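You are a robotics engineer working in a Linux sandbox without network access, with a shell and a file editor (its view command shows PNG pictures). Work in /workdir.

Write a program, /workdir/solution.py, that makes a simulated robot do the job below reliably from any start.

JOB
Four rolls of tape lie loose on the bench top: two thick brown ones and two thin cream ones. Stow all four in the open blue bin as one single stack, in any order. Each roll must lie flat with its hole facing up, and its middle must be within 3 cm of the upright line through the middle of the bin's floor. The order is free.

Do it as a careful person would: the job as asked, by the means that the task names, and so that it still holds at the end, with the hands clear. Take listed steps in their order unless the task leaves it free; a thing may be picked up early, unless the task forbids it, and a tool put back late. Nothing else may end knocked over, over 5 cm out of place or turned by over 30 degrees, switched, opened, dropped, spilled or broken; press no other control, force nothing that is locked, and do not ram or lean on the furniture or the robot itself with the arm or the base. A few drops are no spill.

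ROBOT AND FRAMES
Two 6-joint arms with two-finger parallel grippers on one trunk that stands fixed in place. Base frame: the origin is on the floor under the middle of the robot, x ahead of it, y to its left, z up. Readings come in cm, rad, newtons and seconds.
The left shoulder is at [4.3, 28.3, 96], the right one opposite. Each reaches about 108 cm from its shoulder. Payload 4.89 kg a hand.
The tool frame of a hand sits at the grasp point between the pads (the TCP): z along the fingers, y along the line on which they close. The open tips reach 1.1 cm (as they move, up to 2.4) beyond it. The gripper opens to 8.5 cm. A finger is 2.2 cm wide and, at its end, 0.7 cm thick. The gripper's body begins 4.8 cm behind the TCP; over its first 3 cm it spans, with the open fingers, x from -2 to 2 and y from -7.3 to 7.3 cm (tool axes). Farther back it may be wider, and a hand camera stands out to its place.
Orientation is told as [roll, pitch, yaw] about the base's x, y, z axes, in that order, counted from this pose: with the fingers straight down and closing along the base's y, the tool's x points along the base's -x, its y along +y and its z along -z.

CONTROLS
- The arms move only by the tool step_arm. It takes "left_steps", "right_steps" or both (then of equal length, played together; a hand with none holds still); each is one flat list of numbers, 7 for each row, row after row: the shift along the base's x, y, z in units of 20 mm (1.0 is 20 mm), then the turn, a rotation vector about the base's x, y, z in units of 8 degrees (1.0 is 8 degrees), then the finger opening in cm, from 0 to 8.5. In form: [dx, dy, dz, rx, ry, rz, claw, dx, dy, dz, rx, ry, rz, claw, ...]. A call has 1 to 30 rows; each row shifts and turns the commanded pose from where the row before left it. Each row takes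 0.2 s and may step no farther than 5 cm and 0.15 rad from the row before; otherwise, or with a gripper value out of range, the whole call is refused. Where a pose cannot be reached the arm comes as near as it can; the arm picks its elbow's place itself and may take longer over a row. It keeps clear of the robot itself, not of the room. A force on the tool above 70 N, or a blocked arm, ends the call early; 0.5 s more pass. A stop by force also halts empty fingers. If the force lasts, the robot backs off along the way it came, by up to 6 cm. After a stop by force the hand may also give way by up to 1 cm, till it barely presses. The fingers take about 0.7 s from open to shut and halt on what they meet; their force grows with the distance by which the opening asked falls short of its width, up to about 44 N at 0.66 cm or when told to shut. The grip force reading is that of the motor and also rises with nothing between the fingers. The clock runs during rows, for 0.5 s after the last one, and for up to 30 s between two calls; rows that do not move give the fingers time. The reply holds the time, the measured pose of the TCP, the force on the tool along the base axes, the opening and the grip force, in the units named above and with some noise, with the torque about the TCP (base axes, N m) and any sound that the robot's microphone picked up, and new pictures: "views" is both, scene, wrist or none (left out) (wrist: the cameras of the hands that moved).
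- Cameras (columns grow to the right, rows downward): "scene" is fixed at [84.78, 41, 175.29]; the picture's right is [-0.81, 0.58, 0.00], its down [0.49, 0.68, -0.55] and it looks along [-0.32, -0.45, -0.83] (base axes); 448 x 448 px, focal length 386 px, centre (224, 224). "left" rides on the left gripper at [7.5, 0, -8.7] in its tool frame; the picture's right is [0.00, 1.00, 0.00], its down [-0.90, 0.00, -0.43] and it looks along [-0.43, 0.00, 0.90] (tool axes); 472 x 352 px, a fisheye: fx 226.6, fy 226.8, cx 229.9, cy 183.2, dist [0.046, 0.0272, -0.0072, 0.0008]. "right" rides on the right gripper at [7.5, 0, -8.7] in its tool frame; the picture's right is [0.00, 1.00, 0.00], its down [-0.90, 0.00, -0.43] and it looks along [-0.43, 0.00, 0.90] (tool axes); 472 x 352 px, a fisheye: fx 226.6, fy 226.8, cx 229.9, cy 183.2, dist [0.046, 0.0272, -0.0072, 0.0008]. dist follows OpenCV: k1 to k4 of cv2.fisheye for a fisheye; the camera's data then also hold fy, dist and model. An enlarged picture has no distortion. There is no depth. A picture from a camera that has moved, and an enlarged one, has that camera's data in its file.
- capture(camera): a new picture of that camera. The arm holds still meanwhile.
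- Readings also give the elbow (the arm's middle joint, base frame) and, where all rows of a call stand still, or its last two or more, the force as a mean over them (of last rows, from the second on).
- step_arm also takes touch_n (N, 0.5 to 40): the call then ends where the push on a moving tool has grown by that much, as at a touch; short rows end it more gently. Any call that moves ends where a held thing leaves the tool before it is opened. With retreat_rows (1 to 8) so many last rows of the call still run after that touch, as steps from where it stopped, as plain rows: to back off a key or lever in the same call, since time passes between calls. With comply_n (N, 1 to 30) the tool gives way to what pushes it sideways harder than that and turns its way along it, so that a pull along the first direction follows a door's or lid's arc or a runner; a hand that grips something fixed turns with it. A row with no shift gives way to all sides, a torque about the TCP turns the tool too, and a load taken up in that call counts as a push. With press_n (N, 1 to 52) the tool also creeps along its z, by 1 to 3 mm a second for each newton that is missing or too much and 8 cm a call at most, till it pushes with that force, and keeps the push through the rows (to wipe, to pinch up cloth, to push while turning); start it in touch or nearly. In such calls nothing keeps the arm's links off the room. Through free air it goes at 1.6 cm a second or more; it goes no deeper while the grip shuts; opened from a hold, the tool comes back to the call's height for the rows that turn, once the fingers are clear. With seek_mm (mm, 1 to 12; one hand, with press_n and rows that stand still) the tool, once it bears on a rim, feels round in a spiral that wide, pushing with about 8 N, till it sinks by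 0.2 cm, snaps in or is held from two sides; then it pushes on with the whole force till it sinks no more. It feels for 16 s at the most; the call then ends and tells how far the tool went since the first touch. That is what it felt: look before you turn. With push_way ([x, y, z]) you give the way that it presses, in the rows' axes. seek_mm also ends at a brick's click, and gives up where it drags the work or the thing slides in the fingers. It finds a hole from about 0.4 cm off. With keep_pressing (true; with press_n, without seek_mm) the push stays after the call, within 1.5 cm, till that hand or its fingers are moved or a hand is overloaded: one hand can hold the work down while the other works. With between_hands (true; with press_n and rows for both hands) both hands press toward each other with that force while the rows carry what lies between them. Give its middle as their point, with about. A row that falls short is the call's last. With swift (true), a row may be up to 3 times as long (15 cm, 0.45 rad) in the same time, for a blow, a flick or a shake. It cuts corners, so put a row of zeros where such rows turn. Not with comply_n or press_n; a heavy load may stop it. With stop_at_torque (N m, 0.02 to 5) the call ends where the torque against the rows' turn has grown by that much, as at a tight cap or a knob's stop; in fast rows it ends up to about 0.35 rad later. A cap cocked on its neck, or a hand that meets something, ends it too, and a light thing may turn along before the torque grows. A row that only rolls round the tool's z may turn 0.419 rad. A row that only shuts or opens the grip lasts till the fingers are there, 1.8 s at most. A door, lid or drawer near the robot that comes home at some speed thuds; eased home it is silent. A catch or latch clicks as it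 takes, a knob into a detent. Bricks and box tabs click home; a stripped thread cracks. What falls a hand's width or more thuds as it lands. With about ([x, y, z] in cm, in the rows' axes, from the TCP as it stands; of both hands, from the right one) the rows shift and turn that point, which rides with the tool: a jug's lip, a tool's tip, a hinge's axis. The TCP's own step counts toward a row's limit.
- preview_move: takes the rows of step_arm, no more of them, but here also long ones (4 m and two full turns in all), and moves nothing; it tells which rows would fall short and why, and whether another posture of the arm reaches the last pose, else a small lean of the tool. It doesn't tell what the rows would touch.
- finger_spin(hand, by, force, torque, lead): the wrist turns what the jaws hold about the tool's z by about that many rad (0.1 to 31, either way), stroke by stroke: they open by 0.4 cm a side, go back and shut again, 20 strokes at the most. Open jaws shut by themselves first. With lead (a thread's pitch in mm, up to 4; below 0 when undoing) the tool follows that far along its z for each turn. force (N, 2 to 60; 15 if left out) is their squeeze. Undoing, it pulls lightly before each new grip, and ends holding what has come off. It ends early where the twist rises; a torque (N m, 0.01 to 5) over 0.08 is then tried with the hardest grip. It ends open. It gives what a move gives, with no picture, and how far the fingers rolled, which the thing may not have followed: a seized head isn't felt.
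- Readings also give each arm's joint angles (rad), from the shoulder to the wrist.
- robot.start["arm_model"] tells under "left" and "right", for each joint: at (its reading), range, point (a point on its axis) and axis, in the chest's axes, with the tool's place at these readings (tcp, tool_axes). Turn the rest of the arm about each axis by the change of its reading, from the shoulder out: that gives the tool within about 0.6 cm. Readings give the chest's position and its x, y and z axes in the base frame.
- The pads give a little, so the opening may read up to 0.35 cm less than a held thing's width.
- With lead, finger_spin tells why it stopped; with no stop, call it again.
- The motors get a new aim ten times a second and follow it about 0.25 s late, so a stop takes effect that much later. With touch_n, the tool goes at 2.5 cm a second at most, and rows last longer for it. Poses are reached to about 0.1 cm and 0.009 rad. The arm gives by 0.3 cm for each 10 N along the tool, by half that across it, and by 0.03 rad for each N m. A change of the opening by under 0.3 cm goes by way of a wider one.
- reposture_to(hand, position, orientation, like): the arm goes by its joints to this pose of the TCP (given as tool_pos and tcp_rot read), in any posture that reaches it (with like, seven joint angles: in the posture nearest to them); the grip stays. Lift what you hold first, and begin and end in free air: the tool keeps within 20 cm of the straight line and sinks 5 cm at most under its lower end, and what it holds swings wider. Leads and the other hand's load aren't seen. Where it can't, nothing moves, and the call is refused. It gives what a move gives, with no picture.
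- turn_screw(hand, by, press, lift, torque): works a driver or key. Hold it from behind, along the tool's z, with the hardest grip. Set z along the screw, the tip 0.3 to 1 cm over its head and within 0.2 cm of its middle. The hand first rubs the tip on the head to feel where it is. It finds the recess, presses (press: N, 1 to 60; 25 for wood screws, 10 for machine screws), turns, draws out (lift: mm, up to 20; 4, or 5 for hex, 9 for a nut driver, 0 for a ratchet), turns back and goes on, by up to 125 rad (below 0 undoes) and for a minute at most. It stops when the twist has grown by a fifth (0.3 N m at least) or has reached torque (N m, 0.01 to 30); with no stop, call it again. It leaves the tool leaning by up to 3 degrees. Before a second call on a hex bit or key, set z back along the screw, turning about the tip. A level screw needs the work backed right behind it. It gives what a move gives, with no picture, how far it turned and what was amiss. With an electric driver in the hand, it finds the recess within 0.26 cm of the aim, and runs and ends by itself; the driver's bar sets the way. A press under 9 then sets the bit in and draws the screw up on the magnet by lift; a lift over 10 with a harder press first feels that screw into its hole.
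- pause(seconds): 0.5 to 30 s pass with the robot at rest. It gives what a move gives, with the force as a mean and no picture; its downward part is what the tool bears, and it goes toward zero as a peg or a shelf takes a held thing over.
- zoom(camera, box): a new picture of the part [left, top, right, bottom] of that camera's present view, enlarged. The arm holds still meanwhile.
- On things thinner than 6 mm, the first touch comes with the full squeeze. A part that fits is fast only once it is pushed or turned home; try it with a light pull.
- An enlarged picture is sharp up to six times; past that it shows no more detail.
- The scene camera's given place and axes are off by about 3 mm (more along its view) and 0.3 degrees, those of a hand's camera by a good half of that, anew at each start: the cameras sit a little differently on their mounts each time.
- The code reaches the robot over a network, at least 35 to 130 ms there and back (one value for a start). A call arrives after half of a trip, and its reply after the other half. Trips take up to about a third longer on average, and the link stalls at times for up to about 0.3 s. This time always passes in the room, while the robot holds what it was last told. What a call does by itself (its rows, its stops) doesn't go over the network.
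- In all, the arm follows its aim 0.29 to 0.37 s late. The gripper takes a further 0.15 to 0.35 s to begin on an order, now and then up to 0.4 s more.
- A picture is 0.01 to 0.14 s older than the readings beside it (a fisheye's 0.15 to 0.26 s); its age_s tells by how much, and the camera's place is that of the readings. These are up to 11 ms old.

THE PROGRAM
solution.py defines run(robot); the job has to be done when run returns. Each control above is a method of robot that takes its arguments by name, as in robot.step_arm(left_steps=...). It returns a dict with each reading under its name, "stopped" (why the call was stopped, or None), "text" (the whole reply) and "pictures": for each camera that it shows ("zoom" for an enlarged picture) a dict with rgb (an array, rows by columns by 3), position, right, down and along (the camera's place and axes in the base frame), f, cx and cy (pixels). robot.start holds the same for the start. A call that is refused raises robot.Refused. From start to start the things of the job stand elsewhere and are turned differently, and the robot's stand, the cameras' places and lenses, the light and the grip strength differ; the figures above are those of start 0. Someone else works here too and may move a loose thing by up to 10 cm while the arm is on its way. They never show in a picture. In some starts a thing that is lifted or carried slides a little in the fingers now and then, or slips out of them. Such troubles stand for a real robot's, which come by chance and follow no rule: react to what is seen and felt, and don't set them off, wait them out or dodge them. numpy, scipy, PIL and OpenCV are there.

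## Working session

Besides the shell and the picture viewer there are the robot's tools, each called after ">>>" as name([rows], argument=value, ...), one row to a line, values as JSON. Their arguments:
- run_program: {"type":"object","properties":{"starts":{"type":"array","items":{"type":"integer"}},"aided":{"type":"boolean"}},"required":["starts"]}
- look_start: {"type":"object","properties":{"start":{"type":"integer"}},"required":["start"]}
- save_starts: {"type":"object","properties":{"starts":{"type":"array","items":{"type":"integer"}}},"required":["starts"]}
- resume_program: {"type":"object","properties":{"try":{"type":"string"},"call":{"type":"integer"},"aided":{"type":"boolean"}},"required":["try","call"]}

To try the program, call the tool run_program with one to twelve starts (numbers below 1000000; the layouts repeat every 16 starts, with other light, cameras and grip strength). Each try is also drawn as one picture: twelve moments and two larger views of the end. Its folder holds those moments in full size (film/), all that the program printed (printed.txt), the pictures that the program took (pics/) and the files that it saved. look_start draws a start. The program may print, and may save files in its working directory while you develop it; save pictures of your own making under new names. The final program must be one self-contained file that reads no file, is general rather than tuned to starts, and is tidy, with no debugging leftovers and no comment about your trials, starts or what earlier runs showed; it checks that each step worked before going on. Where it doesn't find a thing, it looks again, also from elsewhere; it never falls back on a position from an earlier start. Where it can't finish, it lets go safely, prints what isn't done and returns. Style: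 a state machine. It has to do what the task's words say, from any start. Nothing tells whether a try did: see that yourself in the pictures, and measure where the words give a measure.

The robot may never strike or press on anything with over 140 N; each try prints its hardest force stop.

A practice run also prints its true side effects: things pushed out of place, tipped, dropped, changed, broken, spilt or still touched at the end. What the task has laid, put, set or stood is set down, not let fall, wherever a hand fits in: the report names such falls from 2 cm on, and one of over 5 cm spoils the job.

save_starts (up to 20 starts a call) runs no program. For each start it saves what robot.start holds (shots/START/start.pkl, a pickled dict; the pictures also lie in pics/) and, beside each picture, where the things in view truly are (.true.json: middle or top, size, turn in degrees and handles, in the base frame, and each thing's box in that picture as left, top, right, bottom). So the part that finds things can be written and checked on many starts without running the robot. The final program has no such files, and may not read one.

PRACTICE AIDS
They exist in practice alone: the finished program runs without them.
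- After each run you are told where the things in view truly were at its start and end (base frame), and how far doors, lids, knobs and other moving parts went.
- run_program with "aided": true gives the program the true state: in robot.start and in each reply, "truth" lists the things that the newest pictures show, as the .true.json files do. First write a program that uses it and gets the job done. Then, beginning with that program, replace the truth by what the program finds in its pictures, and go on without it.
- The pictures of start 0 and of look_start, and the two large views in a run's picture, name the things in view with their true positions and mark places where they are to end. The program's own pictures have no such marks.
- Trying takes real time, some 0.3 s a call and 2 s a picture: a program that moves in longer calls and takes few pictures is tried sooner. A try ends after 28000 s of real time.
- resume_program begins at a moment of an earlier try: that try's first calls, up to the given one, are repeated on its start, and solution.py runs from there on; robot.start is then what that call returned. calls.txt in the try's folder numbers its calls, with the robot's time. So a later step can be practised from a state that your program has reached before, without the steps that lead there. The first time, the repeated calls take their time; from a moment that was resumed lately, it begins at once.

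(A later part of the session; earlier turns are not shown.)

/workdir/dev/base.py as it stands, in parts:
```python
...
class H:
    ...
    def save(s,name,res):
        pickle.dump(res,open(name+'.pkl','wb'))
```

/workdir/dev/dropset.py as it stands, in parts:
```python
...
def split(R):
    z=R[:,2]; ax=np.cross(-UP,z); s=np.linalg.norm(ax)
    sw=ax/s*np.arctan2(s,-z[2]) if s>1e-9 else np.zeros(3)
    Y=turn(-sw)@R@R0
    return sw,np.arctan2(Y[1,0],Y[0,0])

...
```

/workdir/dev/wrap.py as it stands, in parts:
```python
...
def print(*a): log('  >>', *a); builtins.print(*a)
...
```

View /tmp/m.png

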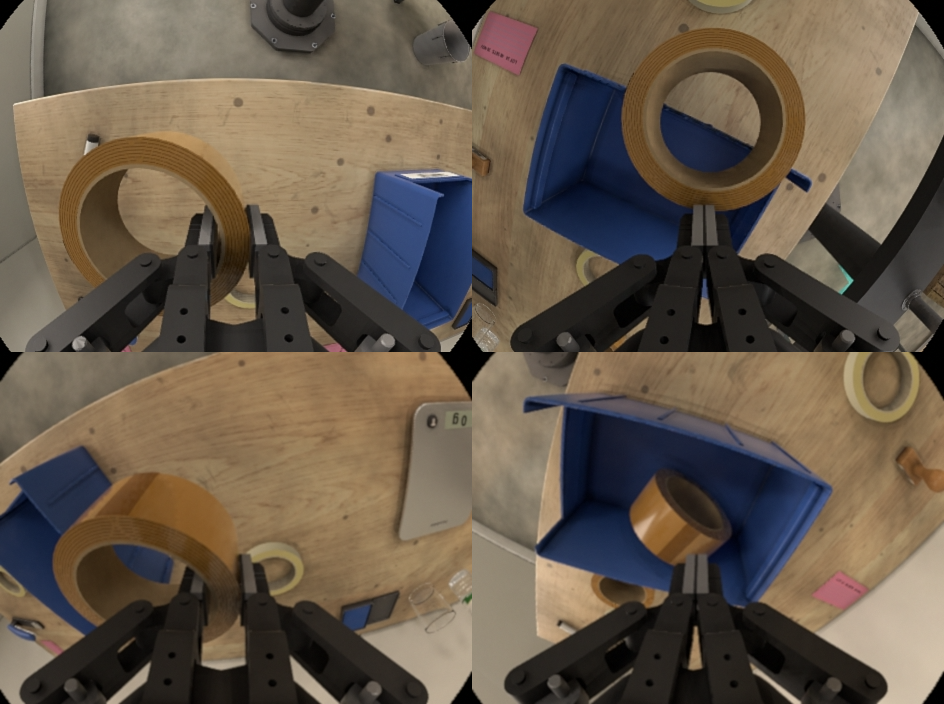

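```bash
cd /workdir && cmp solution.py dev/final_v1.py && wc -l solution.py && ls && ls dev
```

```text
1533 solution.py
__pycache__
dev
log.txt
pics
runs
shots
solution.py
start0
aided.py
base.py
bingeo.py
build.sh
col.py
col2.py
data.py
drops.py
dropset.py
ed.py
final_v1.py
force_nudge.py
grid.py
kin.py
lg.sh
mont.py
p1.py
p2.py
p3.py
slips.py
t1.py
t10.py
t11.py
t12.py
t2.py
t3.py
t4.py
t5.py
t6.py
t7.py
t8.py
t9.py
vis.py
wrap.py
zoomtest.py
```

>>> run_program(starts=[112,113,114,115,116,117,118,119,120,121,122,123])

```text
start 112: the program ran to its end; ended at 264 s after 104 calls; force stops 0; side effects: none; picture: runs/014_start112/film.png
truly, at the start (base frame, cm): packing tape roll middle [59.4, 22.8, 92.4], turned -97.0 degrees; blue bin top [71.3, -4.1, 90.4], turned 128.0 degrees; packing tape roll middle [60.4, -31.9, 92.4], turned 73.0 degrees; clear tape roll middle [78.5, -30.4, 91.0], turned -95.0 degrees; clear tape roll middle [73.1, 21.7, 91.0], turned 6.0 degrees; parts bin middle [71.3, -4.1, 96.2], turned 128.0 degrees; marker pen middle [67.8, -55.0, 90.9], turned -20.0 degrees; right dispatch bench drawer middle [74.6, -27.9, 77.8], slid to 0.0 (shut 0.0, open 41.5); kitchen scale tare button middle [66.2, 44.5, 91.9], slid to -0.0 (shut 0.0, open 0.2)
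truly, at the end (base frame, cm): packing tape roll middle [71.4, -4.3, 97.6], turned -128.0 degrees; packing tape roll middle [71.4, -4.5, 92.8], turned 29.0 degrees; clear tape roll middle [71.3, -4.4, 102.9], turned -104.0 degrees; clear tape roll middle [71.2, -4.2, 101.0], turned -12.0 degrees; kitchen scale tare button middle [66.2, 44.5, 91.9], slid to -0.0 (shut 0.0, open 0.2); marker pen middle [67.8, -55.0, 90.9], turned -20.0 degrees; kitchen scale middle [74.8, 50.0, 90.9], turned -90.0 degrees
truly, parts that move: right dispatch bench drawer slides from 0 (shut) to 415 (open) mm: 0 at the start, 0 to 0 on the way, 0 at the end; kitchen scale tare button slides from 0 (shut) to 2 (open) mm: -0 at the start, -0 to -0 on the way, -0 at the end; stapler arm turns from 0 (shut) to 9 (open) degrees: -0 at the start, -0 to -0 on the way, -0 at the end; left dispatch bench drawer slides from 0 (shut) to 415 (open) mm: 0 at the start, 0 to 0 on the way, 0 at the end
Done: the four rolls are stacked in the bin.

start 113: the program ran to its end; ended at 301 s after 120 calls; force stops 0; side effects: none; picture: runs/014_start113/film.png
truly, at the start (base frame, cm): packing tape roll middle [66.6, 37.5, 92.4], turned 19.0 degrees; blue bin top [76.3, -5.2, 90.4], turned -72.0 degrees; packing tape roll middle [60.6, -29.0, 92.4], turned 11.0 degrees; clear tape roll middle [98.0, -36.0, 91.0], turned -64.0 degrees; clear tape roll middle [90.9, 30.0, 91.0], turned -38.0 degrees; parts bin middle [76.3, -5.2, 96.2], turned -72.0 degrees; kitchen scale tare button middle [66.2, 49.5, 91.9], slid to -0.0 (shut 0.0, open 0.2); marker pen middle [67.8, -50.0, 90.9], turned -20.0 degrees; right dispatch bench drawer middle [74.6, -22.9, 77.8], slid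 to 0.0 (shut 0.0, open 41.5)
truly, at the end (base frame, cm): packing tape roll middle [76.4, -5.7, 97.6], turned -79.0 degrees; packing tape roll middle [76.0, -5.5, 92.8], turned 146.0 degrees; clear tape roll middle [76.2, -5.8, 102.9], turned -109.0 degrees; clear tape roll middle [76.4, -5.7, 101.0], turned -82.0 degrees; kitchen scale tare button middle [66.2, 49.5, 91.9], slid to -0.0 (shut 0.0, open 0.2); marker pen middle [67.8, -50.0, 90.9], turned -20.0 degrees
truly, parts that move: kitchen scale tare button slides from 0 (shut) to 2 (open) mm: -0 at the start, -0 to -0 on the way, -0 at the end; right dispatch bench drawer slides from 0 (shut) to 415 (open) mm: 0 at the start, 0 to 0 on the way, 0 at the end; stapler arm turns from 0 (shut) to 9 (open) degrees: -0 at the start, -0 to -0 on the way, -0 at the end
The cream roll slipped out of the fingers; looking for it.
Done: the four rolls are stacked in the bin.

start 114: the program ran to its end; ended at 400 s after 151 calls; force stops 0; side effects: none; picture: runs/014_start114/film.png
truly, at the start (base frame, cm): packing tape roll middle [66.5, 33.1, 92.4], turned 174.0 degrees; blue bin top [70.1, -4.9, 90.4], turned 162.0 degrees; packing tape roll middle [75.5, -35.3, 92.4], turned -84.0 degrees; clear tape roll middle [102.9, -27.8, 91.0], turned -144.0 degrees; clear tape roll middle [66.5, 16.2, 91.0], turned 15.0 degrees; parts bin middle [70.1, -4.9, 96.2], turned 162.0 degrees; kitchen scale tare button middle [66.2, 49.5, 91.9], slid to -0.0 (shut 0.0, open 0.2); marker pen middle [67.8, -50.0, 90.9], turned -20.0 degrees
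truly, at the end (base frame, cm): packing tape roll middle [70.1, -4.9, 92.8], turned 152.0 degrees; packing tape roll middle [70.1, -4.7, 97.6], turned 86.0 degrees; clear tape roll middle [70.2, -4.7, 102.9], turned -145.0 degrees; clear tape roll middle [69.9, -4.6, 101.0], turned -4.0 degrees; kitchen scale tare button middle [66.2, 49.5, 91.9], slid to -0.0 (shut 0.0, open 0.2); marker pen middle [67.8, -50.0, 90.9], turned -20.0 degrees
truly, parts that move: kitchen scale tare button slides from 0 (shut) to 2 (open) mm: -0 at the start, -0 to -0 on the way, -0 at the end; stapler arm turns from 0 (shut) to 9 (open) degrees: -0 at the start, -0 to -0 on the way, -0 at the end; right dispatch bench drawer slides from 0 (shut) to 415 (open) mm: 0 at the start, 0 to 0 on the way, 0 at the end
The brown roll slipped out of the fingers; looking for it.
The bin has been moved.
The cream roll slipped out of the fingers; looking for it.
Done: the four rolls are stacked in the bin.

start 115: the program ran to its end; ended at 253 s after 102 calls; force stops 0; side effects: none; picture: runs/014_start115/film.png
truly, at the start (base frame, cm): packing tape roll middle [74.9, 33.3, 92.4], turned 90.0 degrees; packing tape roll middle [73.4, -11.8, 92.4], turned -115.0 degrees; clear tape roll middle [71.6, -37.1, 91.0], turned 82.0 degrees; clear tape roll middle [83.1, 20.4, 91.0], turned -83.0 degrees; marker pen middle [67.8, -50.0, 90.9], turned -20.0 degrees; kitchen scale tare button middle [66.2, 49.5, 91.9], slid to -0.0 (shut 0.0, open 0.2); right dispatch bench drawer middle [74.6, -22.9, 77.8], slid to 0.0 (shut 0.0, open 41.5); parts bin middle [85.0, 5.7, 96.2], turned 90.0 degrees
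truly, at the end (base frame, cm): packing tape roll middle [86.6, 6.0, 92.8], turned -28.0 degrees; packing tape roll middle [86.1, 6.1, 97.6], turned -117.0 degrees; clear tape roll middle [85.6, 6.3, 102.9], turned 133.0 degrees; clear tape roll middle [85.6, 5.9, 101.0], turned -33.0 degrees; kitchen scale tare button middle [66.2, 49.5, 91.9], slid to -0.0 (shut 0.0, open 0.2); marker pen middle [67.8, -50.0, 90.9], turned -20.0 degrees
truly, parts that move: kitchen scale tare button slides from 0 (shut) to 2 (open) mm: -0 at the start, -0 to -0 on the way, -0 at the end; right dispatch bench drawer slides from 0 (shut) to 415 (open) mm: 0 at the start, 0 to 0 on the way, 0 at the end; stapler arm turns from 0 (shut) to 9 (open) degrees: -0 at the start, -0 to -0 on the way, -0 at the end
Done: the four rolls are stacked in the bin.

start 116: the program ran to its end; ended at 283 s after 108 calls; force stops 0; side effects: none; picture: runs/014_start116/film.png
truly, at the start (base frame, cm): packing tape roll middle [60.1, 25.1, 92.4], turned -66.0 degrees; packing tape roll middle [64.9, -26.9, 92.4], turned 119.0 degrees; clear tape roll middle [97.2, -26.7, 91.0], turned -171.0 degrees; clear tape roll middle [79.7, 28.8, 91.0], turned -69.0 degrees; kitchen scale tare button middle [66.2, 44.5, 91.9], slid to -0.0 (shut 0.0, open 0.2); kitchen scale middle [74.8, 50.0, 90.9], turned -90.0 degrees; parts bin middle [66.7, -2.6, 96.2], turned -123.0 degrees; marker pen middle [67.8, -55.0, 90.9], turned -20.0 degrees
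truly, at the end (base frame, cm): packing tape roll middle [66.8, -2.5, 97.6], turned -38.0 degrees; packing tape roll middle [66.5, -2.6, 92.8], turned -161.0 degrees; clear tape roll middle [66.6, -2.7, 102.9], turned -136.0 degrees; clear tape roll middle [66.7, -2.5, 101.0], turned -48.0 degrees; kitchen scale tare button middle [66.2, 44.5, 91.9], slid to -0.0 (shut 0.0, open 0.2); marker pen middle [67.8, -55.0, 90.9], turned -20.0 degrees; kitchen scale middle [74.8, 50.0, 90.9], turned -90.0 degrees
truly, parts that move: kitchen scale tare button slides from 0 (shut) to 2 (open) mm: -0 at the start, -0 to -0 on the way, -0 at the end; stapler arm turns from 0 (shut) to 9 (open) degrees: -0 at the start, -0 to -0 on the way, -0 at the end
The brown roll isn't where it was; looking again.
Done: the four rolls are stacked in the bin.

start 117: the program ran to its end; ended at 259 s after 101 calls; force stops 0; side effects: none; picture: runs/014_start117/film.png
truly, at the start (base frame, cm): packing tape roll middle [63.4, 7.0, 92.4], turned -132.0 degrees; blue bin top [86.0, -3.7, 90.4], turned 132.0 degrees; packing tape roll middle [72.9, -37.3, 92.4], turned -37.0 degrees; clear tape roll middle [90.0, -25.8, 91.0], turned -34.0 degrees; clear tape roll middle [99.1, 23.8, 91.0], turned -109.0 degrees; marker pen middle [67.8, -55.0, 90.9], turned -20.0 degrees
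truly, at the end (base frame, cm): packing tape roll middle [86.4, -3.7, 92.8], turned -145.0 degrees; packing tape roll middle [86.5, -3.7, 97.6], turned -66.0 degrees; clear tape roll middle [86.5, -3.7, 101.0], turned -45.0 degrees; clear tape roll middle [86.6, -3.2, 102.9], turned -120.0 degrees; kitchen scale tare button middle [66.2, 44.5, 91.9], slid to -0.0 (shut 0.0, open 0.2); marker pen middle [67.8, -55.0, 90.9], turned -20.0 degrees
truly, parts that move: kitchen scale tare button slides from 0 (shut) to 2 (open) mm: -0 at the start, -0 to -0 on the way, -0 at the end; stapler arm turns from 0 (shut) to 9 (open) degrees: -0 at the start, -0 to -0 on the way, -0 at the end
Done: the four rolls are stacked in the bin.

start 118: the program ran to its end; ended at 275 s after 108 calls; force stops 0; side effects: none; picture: runs/014_start118/film.png
truly, at the start (base frame, cm): packing tape roll middle [71.4, 31.1, 92.4], turned 33.0 degrees; blue bin top [83.7, -1.6, 90.4], turned 28.0 degrees; packing tape roll middle [78.4, -40.8, 92.4], turned -148.0 degrees; clear tape roll middle [80.5, -22.4, 91.0], turned -175.0 degrees; clear tape roll middle [92.1, 32.0, 91.0], turned -32.0 degrees; kitchen scale tare button middle [66.2, 44.5, 91.9], slid to -0.0 (shut 0.0, open 0.2); kitchen scale middle [74.8, 50.0, 90.9], turned -90.0 degrees
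truly, at the end (base frame, cm): packing tape roll middle [83.5, -1.2, 97.6], turned 86.0 degrees; packing tape roll middle [83.9, -1.4, 92.8], turned -119.0 degrees; clear tape roll middle [83.6, -1.3, 101.0], turned 176.0 degrees; clear tape roll middle [83.5, -0.9, 102.9], turned -30.0 degrees; kitchen scale tare button middle [66.2, 44.5, 91.9], slid to -0.0 (shut 0.0, open 0.2); marker pen middle [67.8, -55.0, 90.9], turned -20.0 degrees; kitchen scale middle [74.8, 50.0, 90.9], turned -90.0 degrees
truly, parts that move: kitchen scale tare button slides from 0 (shut) to 2 (open) mm: -0 at the start, -0 to -0 on the way, -0 at the end; stapler arm turns from 0 (shut) to 9 (open) degrees: -0 at the start, -0 to -0 on the way, -0 at the end
The brown roll isn't where it was; looking again.
Done: the four rolls are stacked in the bin.

start 119: the program ran to its end; ended at 266 s after 105 calls; force stops 0; side effects: none; picture: runs/014_start119/film.png
truly, at the start (base frame, cm): packing tape roll middle [62.8, 29.2, 92.4], turned -88.0 degrees; blue bin top [76.7, -14.8, 90.4], turned -111.0 degrees; packing tape roll middle [59.5, -41.1, 92.4], turned 9.0 degrees; clear tape roll middle [81.6, -37.3, 91.0], turned 93.0 degrees; clear tape roll middle [64.3, 10.8, 91.0], turned 121.0 degrees; marker pen middle [67.8, -60.0, 90.9], turned -20.0 degrees; parts bin middle [76.7, -14.8, 96.2], turned -111.0 degrees; right dispatch bench drawer middle [74.6, -32.9, 77.8], slid to 0.0 (shut 0.0, open 41.5)
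truly, at the end (base frame, cm): packing tape roll middle [76.5, -14.4, 97.6], turned -51.0 degrees; packing tape roll middle [76.7, -14.6, 92.8], turned 126.0 degrees; clear tape roll middle [76.4, -14.3, 102.9], turned 110.0 degrees; clear tape roll middle [76.6, -14.5, 101.0], turned 121.0 degrees; kitchen scale tare button middle [66.2, 39.5, 91.9], slid to -0.0 (shut 0.0, open 0.2); kitchen scale middle [74.8, 45.0, 90.9], turned -90.0 degrees; marker pen middle [67.8, -60.0, 90.9], turned -20.0 degrees
truly, parts that move: right dispatch bench drawer slides from 0 (shut) to 415 (open) mm: 0 at the start, 0 to 0 on the way, 0 at the end; kitchen scale tare button slides from 0 (shut) to 2 (open) mm: -0 at the start, -0 to -0 on the way, -0 at the end; stapler arm turns from 0 (shut) to 9 (open) degrees: -0 at the start, -0 to -0 on the way, -0 at the end
The brown roll isn't where it was; looking again.
Done: the four rolls are stacked in the bin.

start 120: the program ran to its end; ended at 241 s after 97 calls; force stops 0; side effects: none; picture: runs/014_start120/film.png
truly, at the start (base frame, cm): packing tape roll middle [64.0, 28.0, 92.4], turned 161.0 degrees; packing tape roll middle [64.2, -38.6, 92.4], turned 50.0 degrees; clear tape roll middle [92.1, -38.6, 91.0], turned 103.0 degrees; clear tape roll middle [80.5, 12.2, 91.0], turned 54.0 degrees; parts bin middle [72.4, -20.1, 96.2], turned 99.0 degrees; marker pen middle [67.8, -60.0, 90.9], turned -20.0 degrees
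truly, at the end (base frame, cm): packing tape roll middle [72.3, -20.2, 97.6], turned -153.0 degrees; packing tape roll middle [72.4, -20.1, 92.8], turned 44.0 degrees; clear tape roll middle [72.3, -20.3, 101.0], turned 73.0 degrees; clear tape roll middle [72.3, -20.3, 102.9], turned 96.0 degrees; kitchen scale tare button middle [66.2, 39.5, 91.9], slid to -0.0 (shut 0.0, open 0.2); marker pen middle [67.8, -60.0, 90.9], turned -20.0 degrees; kitchen scale middle [74.8, 45.0, 90.9], turned -90.0 degrees
truly, parts that move: kitchen scale tare button slides from 0 (shut) to 2 (open) mm: -0 at the start, -0 to -0 on the way, -0 at the end; stapler arm turns from 0 (shut) to 9 (open) degrees: -0 at the start, -0 to -0 on the way, -0 at the end
Done: the four rolls are stacked in the bin.

start 121: the program ran to its end; ended at 263 s after 106 calls; force stops 0; side effects: none; picture: runs/014_start121/film.png
truly, at the start (base frame, cm): packing tape roll middle [76.0, 33.5, 92.4], turned -101.0 degrees; packing tape roll middle [66.1, -38.2, 92.4], turned -86.0 degrees; clear tape roll middle [84.4, -30.2, 91.0], turned 78.0 degrees; clear tape roll middle [79.6, 16.1, 91.0], turned -136.0 degrees; kitchen scale tare button middle [66.2, 44.5, 91.9], slid to -0.0 (shut 0.0, open 0.2); parts bin middle [77.8, -4.2, 96.2], turned -87.0 degrees; kitchen scale middle [74.8, 50.0, 90.9], turned -90.0 degrees
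truly, at the end (base frame, cm): packing tape roll middle [78.0, -4.5, 97.6], turned 176.0 degrees; packing tape roll middle [78.1, -4.2, 92.8], turned 179.0 degrees; clear tape roll middle [77.9, -4.5, 101.0], turned 130.0 degrees; clear tape roll middle [78.1, -4.5, 102.9], turned 146.0 degrees; kitchen scale tare button middle [66.2, 44.5, 91.9], slid to -0.0 (shut 0.0, open 0.2); marker pen middle [67.8, -55.0, 90.9], turned -20.0 degrees; kitchen scale middle [74.8, 50.0, 90.9], turned -90.0 degrees
truly, parts that move: kitchen scale tare button slides from 0 (shut) to 2 (open) mm: -0 at the start, -0 to -0 on the way, -0 at the end; stapler arm turns from 0 (shut) to 9 (open) degrees: -0 at the start, -0 to -0 on the way, -0 at the end
The cream roll isn't where it was; looking again.
Done: the four rolls are stacked in the bin.

start 122: the program ran to its end; ended at 360 s after 133 calls; force stops 0; side effects: none; picture: runs/014_start122/film.png
truly, at the start (base frame, cm): packing tape roll middle [60.8, 25.1, 92.4], turned -92.0 degrees; blue bin top [73.8, 1.3, 90.4], turned -174.0 degrees; packing tape roll middle [65.3, -33.0, 92.4], turned 84.0 degrees; clear tape roll middle [101.4, -24.5, 91.0], turned -102.0 degrees; clear tape roll middle [84.7, 22.8, 91.0], turned 105.0 degrees; parts bin middle [73.8, 1.3, 96.2], turned -174.0 degrees; kitchen scale tare button middle [66.2, 44.5, 91.9], slid to -0.0 (shut 0.0, open 0.2); right dispatch bench drawer middle [74.6, -27.9, 77.8], slid to 0.0 (shut 0.0, open 41.5); marker pen middle [67.8, -55.0, 90.9], turned -20.0 degrees; kitchen scale middle [74.8, 50.0, 90.9], turned -90.0 degrees
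truly, at the end (base frame, cm): packing tape roll middle [73.5, 1.4, 97.6], turned -110.0 degrees; blue bin top [73.8, 1.3, 90.4], turned -174.0 degrees; packing tape roll middle [73.7, 1.7, 92.8], turned -104.0 degrees; clear tape roll middle [73.8, 1.7, 102.9], turned -68.0 degrees; clear tape roll middle [73.5, 1.5, 101.0], turned 94.0 degrees; kitchen scale tare button middle [66.2, 44.5, 91.9], slid to -0.0 (shut 0.0, open 0.2); marker pen middle [67.8, -55.0, 90.9], turned -20.0 degrees; kitchen scale middle [74.8, 50.0, 90.9], turned -90.0 degrees
truly, parts that move: kitchen scale tare button slides from 0 (shut) to 2 (open) mm: -0 at the start, -0 to -0 on the way, -0 at the end; right dispatch bench drawer slides from 0 (shut) to 415 (open) mm: 0 at the start, 0 to 0 on the way, 0 at the end; stapler arm turns from 0 (shut) to 9 (open) degrees: -0 at the start, -0 to -0 on the way, -0 at the end; left dispatch bench drawer slides from 0 (shut) to 415 (open) mm: 0 at the start, 0 to 0 on the way, 0 at the end
The brown roll slipped out of the fingers; looking for it.
The brown roll isn't where it was; looking again.
Done: the four rolls are stacked in the bin.

start 123: the program ran to its end; ended at 335 s after 122 calls; force stops 0; side effects: none; picture: runs/014_start123/film.png
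truly, at the start (base frame, cm): packing tape roll middle [63.8, 23.1, 92.4], turned 180.0 degrees; packing tape roll middle [77.8, -33.6, 92.4], turned -121.0 degrees; clear tape roll middle [81.0, -19.7, 91.0], turned -180.0 degrees; clear tape roll middle [89.3, 24.5, 91.0], turned 104.0 degrees; parts bin middle [78.3, -1.3, 96.2], turned 103.0 degrees; kitchen scale tare button middle [66.2, 44.5, 91.9], slid to -0.0 (shut 0.0, open 0.2)
truly, at the end (base frame, cm): packing tape roll middle [78.5, -1.3, 97.6], turned 137.0 degrees; packing tape roll middle [78.5, -1.2, 92.8], turned -173.0 degrees; clear tape roll middle [78.4, -1.3, 101.0], turned 144.0 degrees; clear tape roll middle [78.4, -1.5, 102.9], turned 64.0 degrees; kitchen scale tare button middle [66.2, 44.5, 91.9], slid to -0.0 (shut 0.0, open 0.2); marker pen middle [67.8, -55.0, 90.9], turned -20.0 degrees; kitchen scale middle [74.8, 50.0, 90.9], turned -90.0 degrees
truly, parts that move: kitchen scale tare button slides from 0 (shut) to 2 (open) mm: -0 at the start, -0 to -0 on the way, -0 at the end; stapler arm turns from 0 (shut) to 9 (open) degrees: -0 at the start, -0 to -0 on the way, -0 at the end
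The brown roll slipped out of the fingers; looking for it.
Done: the four rolls are stacked in the bin.
```

View /workdir/runs/014_start114/film.png

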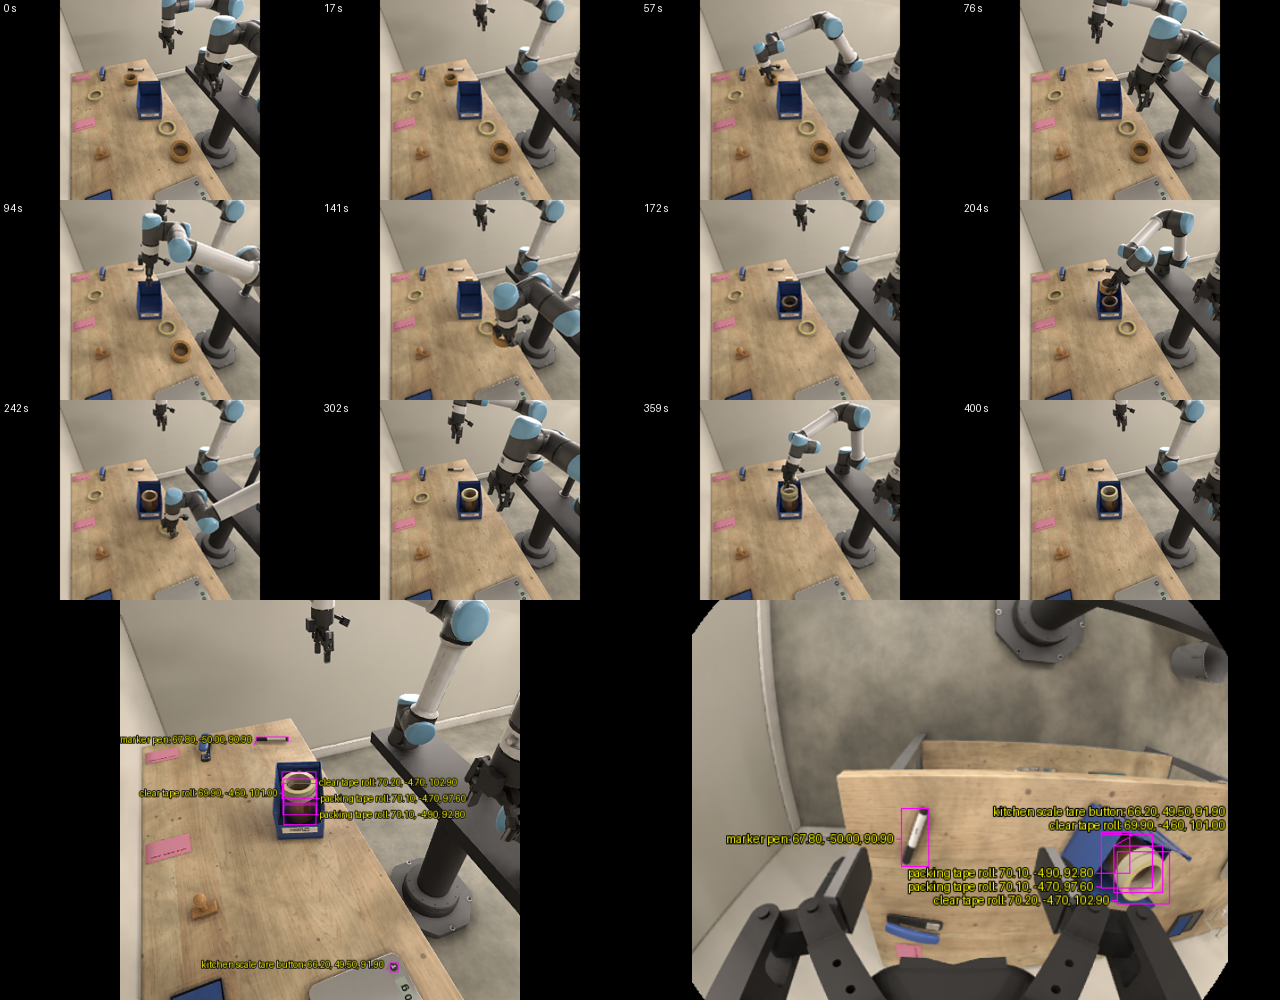

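View /workdir/runs/014_start115/film.png

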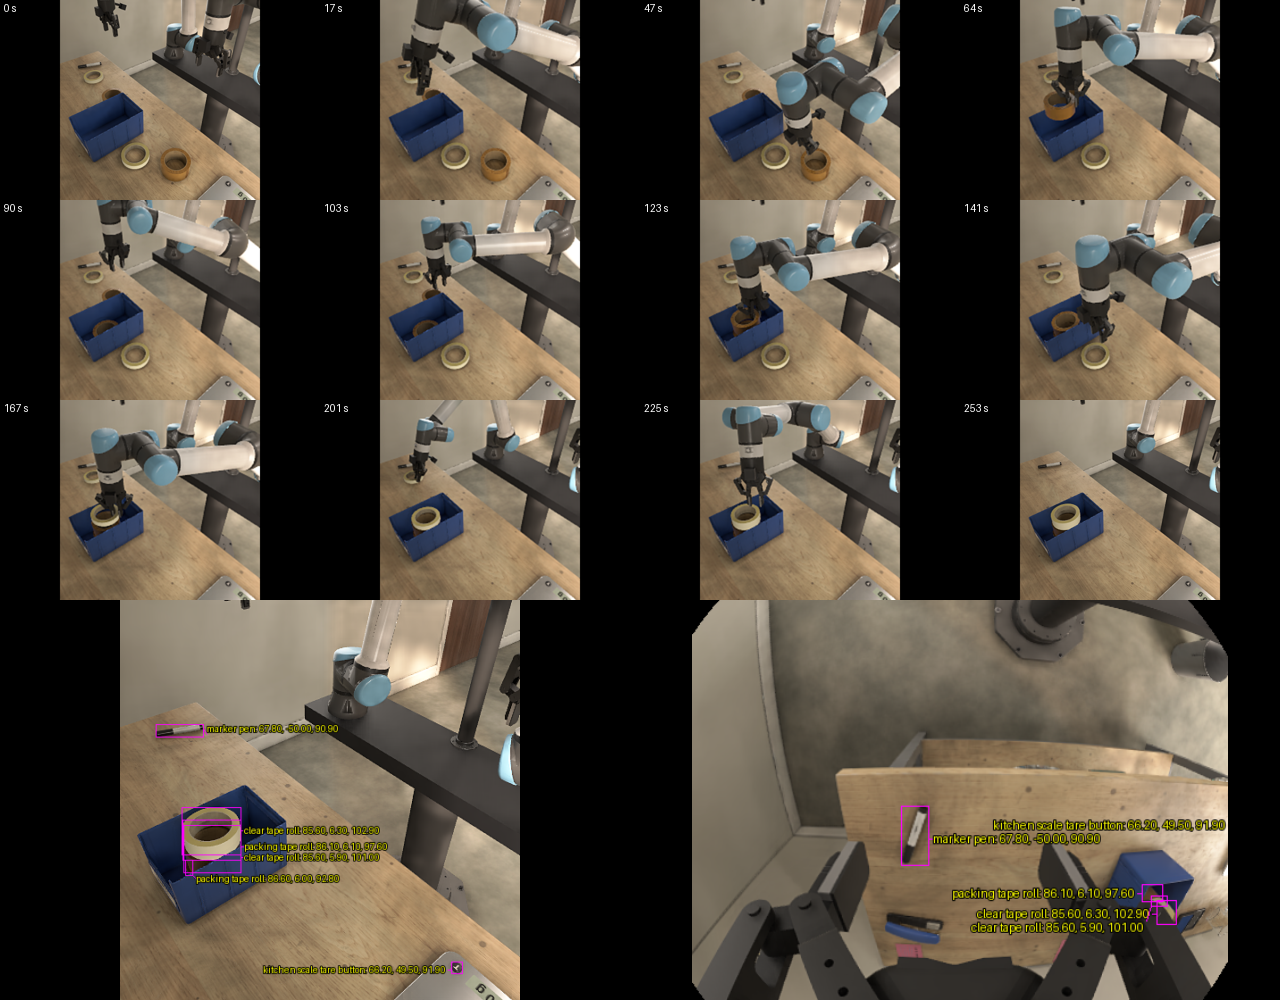

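```bash
cd /workdir && ls runs/014_start114 runs/014_start115 && ls runs/014_start114/pics | head -100 | tr '\n' ' ' && grep -n "has been moved" -B25 -A12 solution.py
```

```text
runs/014_start114:
calls.txt
film
film.png
pics
printed.txt
solution.py

runs/014_start115:
calls.txt
film
film.png
pics
printed.txt
solution.py
000_left.json 000_left.png 000_right.json 000_right.png 000_scene.json 000_scene.png 003_left.json 003_left.png 003_right.json 003_right.png 003_scene.json 003_scene.png 007_right.json 007_right.png 009_right.json 009_right.png 013_left.json 013_left.png 019_right.json 019_right.png 024_right.json 024_right.png 027_right.json 027_right.png 029_right.json 029_right.png 034_left.json 034_left.png 034_right.json 034_right.png 034_scene.json 034_scene.png 038_right.json 038_right.png 041_right.json 041_right.png 045_left.json 045_left.png 049_left.json 049_left.png 054_left.json 054_left.png 057_left.json 057_left.png 059_left.json 059_left.png 065_left.json 065_left.png 069_left.json 069_left.png 074_right.json 074_right.png 077_right.json 077_right.png 081_right.json 081_right.png 084_right.json 084_right.png 086_right.json 086_right.png 087_right.json 087_right.png 087_scene.json 087_scene.png 092_right.json 092_right.png 096_right.json 096_right.png 101_left.json 101_left.png 106_left.json 106_left.png 108_left.json 108_left.png 110_left.json 110_left.png 115_left.json 115_left.png 119_left.json 119_left.png 124_right.json 124_right.png 129_right.json 129_right.png 131_right.json 131_right.png 133_right.json 133_right.png 136_left.json 136_left.png 136_right.json 136_right.png 136_scene.json 136_scene.png 139_right.json 139_right.png 141_right.json 141_right.png 145_left.json 145_left.png 1412-        return self.put_back()
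1413-
1414-    def put_back(self):
1415-        pick = self.pick
1416-        self.bench.failed_grasps.append(pick.pose[0])
1417-        self.put, self.to_stack, self.tries = Put(pick.pose, pick.high, pick.roll), False, 2
1418-        return State.PLACE
1419-
1420-    # Setting it down.
1421-
1422-    def plan_put(self):
1423-        """Plan the put from the present pose: on the stack if that was meant and still works, else aside."""
1424-        put = self.bench.plan_stacking(self.pick, self.held, self.pose) if self.to_stack else None
1425-        self.to_stack = put is not None
1426-        self.put = put or self.bench.plan_setting_aside(self.pick, self.held, self.pose)
1427-
1428-    def check_bin(self, views):
1429-        """Follow the bin if the views show that it isn't where it was."""
1430-        bench = self.bench
1431-        rolls = bench.things()[1:] + [self.held.moved(*self.pose)]
1432-        fitter = BinFitter(views, rolls)
1433-        if fitter.quality(fitter.refine(bench.bin.pose, 0.4, 5.0)[0]) < 0.3:
1434-            fitter = BinFitter(self.hands.look(self.hand, scene=True), rolls)
1435-            found = fitter.find(bench.bin.centre[:2] - 20, bench.bin.centre[:2] + 20)
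1436-            if fitter.quality(found) > max(0.3, fitter.quality(bench.bin) + 0.1):
1437:                print("The bin has been moved.")
1438-                bench.set_bin(found)
1439-
1440-    def carry(self):
1441-        self.plan_put()
1442-        for _ in range(3):
1443-            if self.put is None:
1444-                break
1445-            self.bring(self.put.high, 3.0)
1446-            views = self.hands.look(self.hand)
1447-            if not self.holding():
1448-                return self.lose()
1449-            self.check_held(views)
```

```bash
cd /workdir && cat > dev/check14.py <<'EOF'
import glob, sys, numpy as np, cv2
from PIL import Image
def blue(p):
    a=np.asarray(Image.open(p).convert('RGB')).astype(float)
    m=((a[...,2]>a[...,0]*1.35+4)&(a[...,2]>a[...,1]*1.2)).astype(np.uint8)
    m=cv2.morphologyEx(m,cv2.MORPH_CLOSE,np.ones((3,3),np.uint8))
    n,l,s,c=cv2.connectedComponentsWithStats(m)
    k=1+np.argmax(s[1:,4]); return s[k,:4]
for st in range(112,124):
    fs=sorted(glob.glob(f'runs/014_start{st}/pics/*_scene.png'))
    print(st,[ (f.split('/')[-1][:3],blue(f).tolist()) for f in (fs[0],fs[1],fs[-1])])
D={112:((71.3,-4.1),[(71.4,-4.3),(71.4,-4.5),(71.3,-4.4),(71.2,-4.2)]),
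113:((76.3,-5.2),[(76.4,-5.7),(76.0,-5.5),(76.2,-5.8),(76.4,-5.7)]),
114:((70.1,-4.9),[(70.1,-4.9),(70.1,-4.7),(70.2,-4.7),(69.9,-4.6)]),
115:((85.0,5.7),[(86.6,6.0),(86.1,6.1),(85.6,6.3),(85.6,5.9)]),
116:((66.7,-2.6),[(66.8,-2.5),(66.5,-2.6),(66.6,-2.7),(66.7,-2.5)]),
117:((86.0,-3.7),[(86.4,-3.7),(86.5,-3.7),(86.5,-3.7),(86.6,-3.2)]),
118:((83.7,-1.6),[(83.5,-1.2),(83.9,-1.4),(83.6,-1.3),(83.5,-.9)]),
119:((76.7,-14.8),[(76.5,-14.4),(76.7,-14.6),(76.4,-14.3),(76.6,-14.5)]),
120:((72.4,-20.1),[(72.3,-20.2),(72.4,-20.1),(72.3,-20.3),(72.3,-20.3)]),
121:((77.8,-4.2),[(78.0,-4.5),(78.1,-4.2),(77.9,-4.5),(78.1,-4.5)]),
122:((73.8,1.3),[(73.5,1.4),(73.7,1.7),(73.8,1.7),(73.5,1.5)]),
123:((78.3,-1.3),[(78.5,-1.3),(78.5,-1.2),(78.4,-1.3),(78.4,-1.5)])}
for k,(b,r) in D.items(): print(k, np.round(np.linalg.norm(np.array(r)-b,axis=1).max(),2))
ims=[Image.open(f'runs/014_start114/pics/{n}').convert('RGB') for n in ('003_scene.png','087_scene.png','086_right.png','087_right.png')]
W=Image.new('RGB',(944,800))
for i,im in enumerate(ims): W.paste(im,((i%2)*472,(i//2)*448))
W.save('/tmp/m114.png')
EOF
python3 dev/check14.py; sed -n 80,92p runs/014_start114/calls.txt | cut -c1-200; sed -n 1,70p runs/014_start115/calls.txt | cut -c1-140 | sed -n 14,36p
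```

```text
112 [('000', [85, 188, 114, 120]), ('003', [85, 188, 114, 121]), ('119', [85, 188, 114, 121])]
113 [('000', [200, 192, 103, 92]), ('003', [200, 192, 103, 92]), ('139', [200, 192, 103, 92])]
114 [('000', [171, 181, 58, 86]), ('003', [171, 181, 58, 87]), ('170', [172, 181, 57, 87])]
115 [('000', [20, 208, 166, 154]), ('003', [21, 208, 165, 154]), ('119', [20, 208, 166, 154])]
116 [('000', [201, 166, 109, 119]), ('003', [201, 166, 109, 119]), ('125', [201, 166, 109, 119])]
117 [('000', [246, 160, 117, 123]), ('003', [246, 160, 117, 123]), ('116', [246, 161, 116, 122])]
118 [('000', [103, 183, 89, 88]), ('003', [103, 183, 89, 89]), ('124', [103, 183, 89, 89])]
119 [('000', [273, 204, 160, 150]), ('003', [273, 204, 160, 150]), ('121', [273, 228, 160, 126])]
120 [('000', [199, 215, 127, 103]), ('003', [200, 215, 126, 103]), ('113', [200, 215, 126, 103])]
121 [('000', [85, 184, 125, 108]), ('003', [84, 184, 126, 108]), ('124', [85, 184, 125, 109])]
122 [('000', [235, 173, 86, 114]), ('003', [235, 173, 86, 115]), ('152', [235, 173, 86, 115])]
123 [('000', [79, 172, 130, 125]), ('003', [79, 172, 130, 125]), ('139', [79, 172, 130, 125])]
112 0.41
113 0.61
114 0.36
115 1.63
116 0.2
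117 0.78
118 0.73
119 0.58
120 0.22
121 0.42
122 0.41
123 0.22
80 238.6 s step_arm
81 240.1 s step_arm
82 242.3 s step_arm
83 244.2 s step_arm
84 245.2 s step_arm
85 247.9 s step_arm
86 249.0 s step_arm
87 251.8 s step_arm
88 252.8 s step_arm
89 254.5 s step_arm
90 257.0 s step_arm
91 260.6 s step_arm
92 261.6 s step_arm
14 49.0 s step_arm
15 51.9 s step_arm
16 53.8 s step_arm
17 55.0 s step_arm
18 57.9 s step_arm
19 59.0 s step_arm
20 64.3 s step_arm
21 65.5 s step_arm
22 67.4 s step_arm
23 73.8 s step_arm
24 77.4 s step_arm
25 78.5 s step_arm
26 81.3 s step_arm
27 83.0 s step_arm
28 84.8 s step_arm
29 85.9 s step_arm
30 89.8 s step_arm
31 94.7 s step_arm
32 95.8 s step_arm
33 98.1 s step_arm
34 99.2 s step_arm
35 102.7 s step_arm
36 105.7 s step_arm
```

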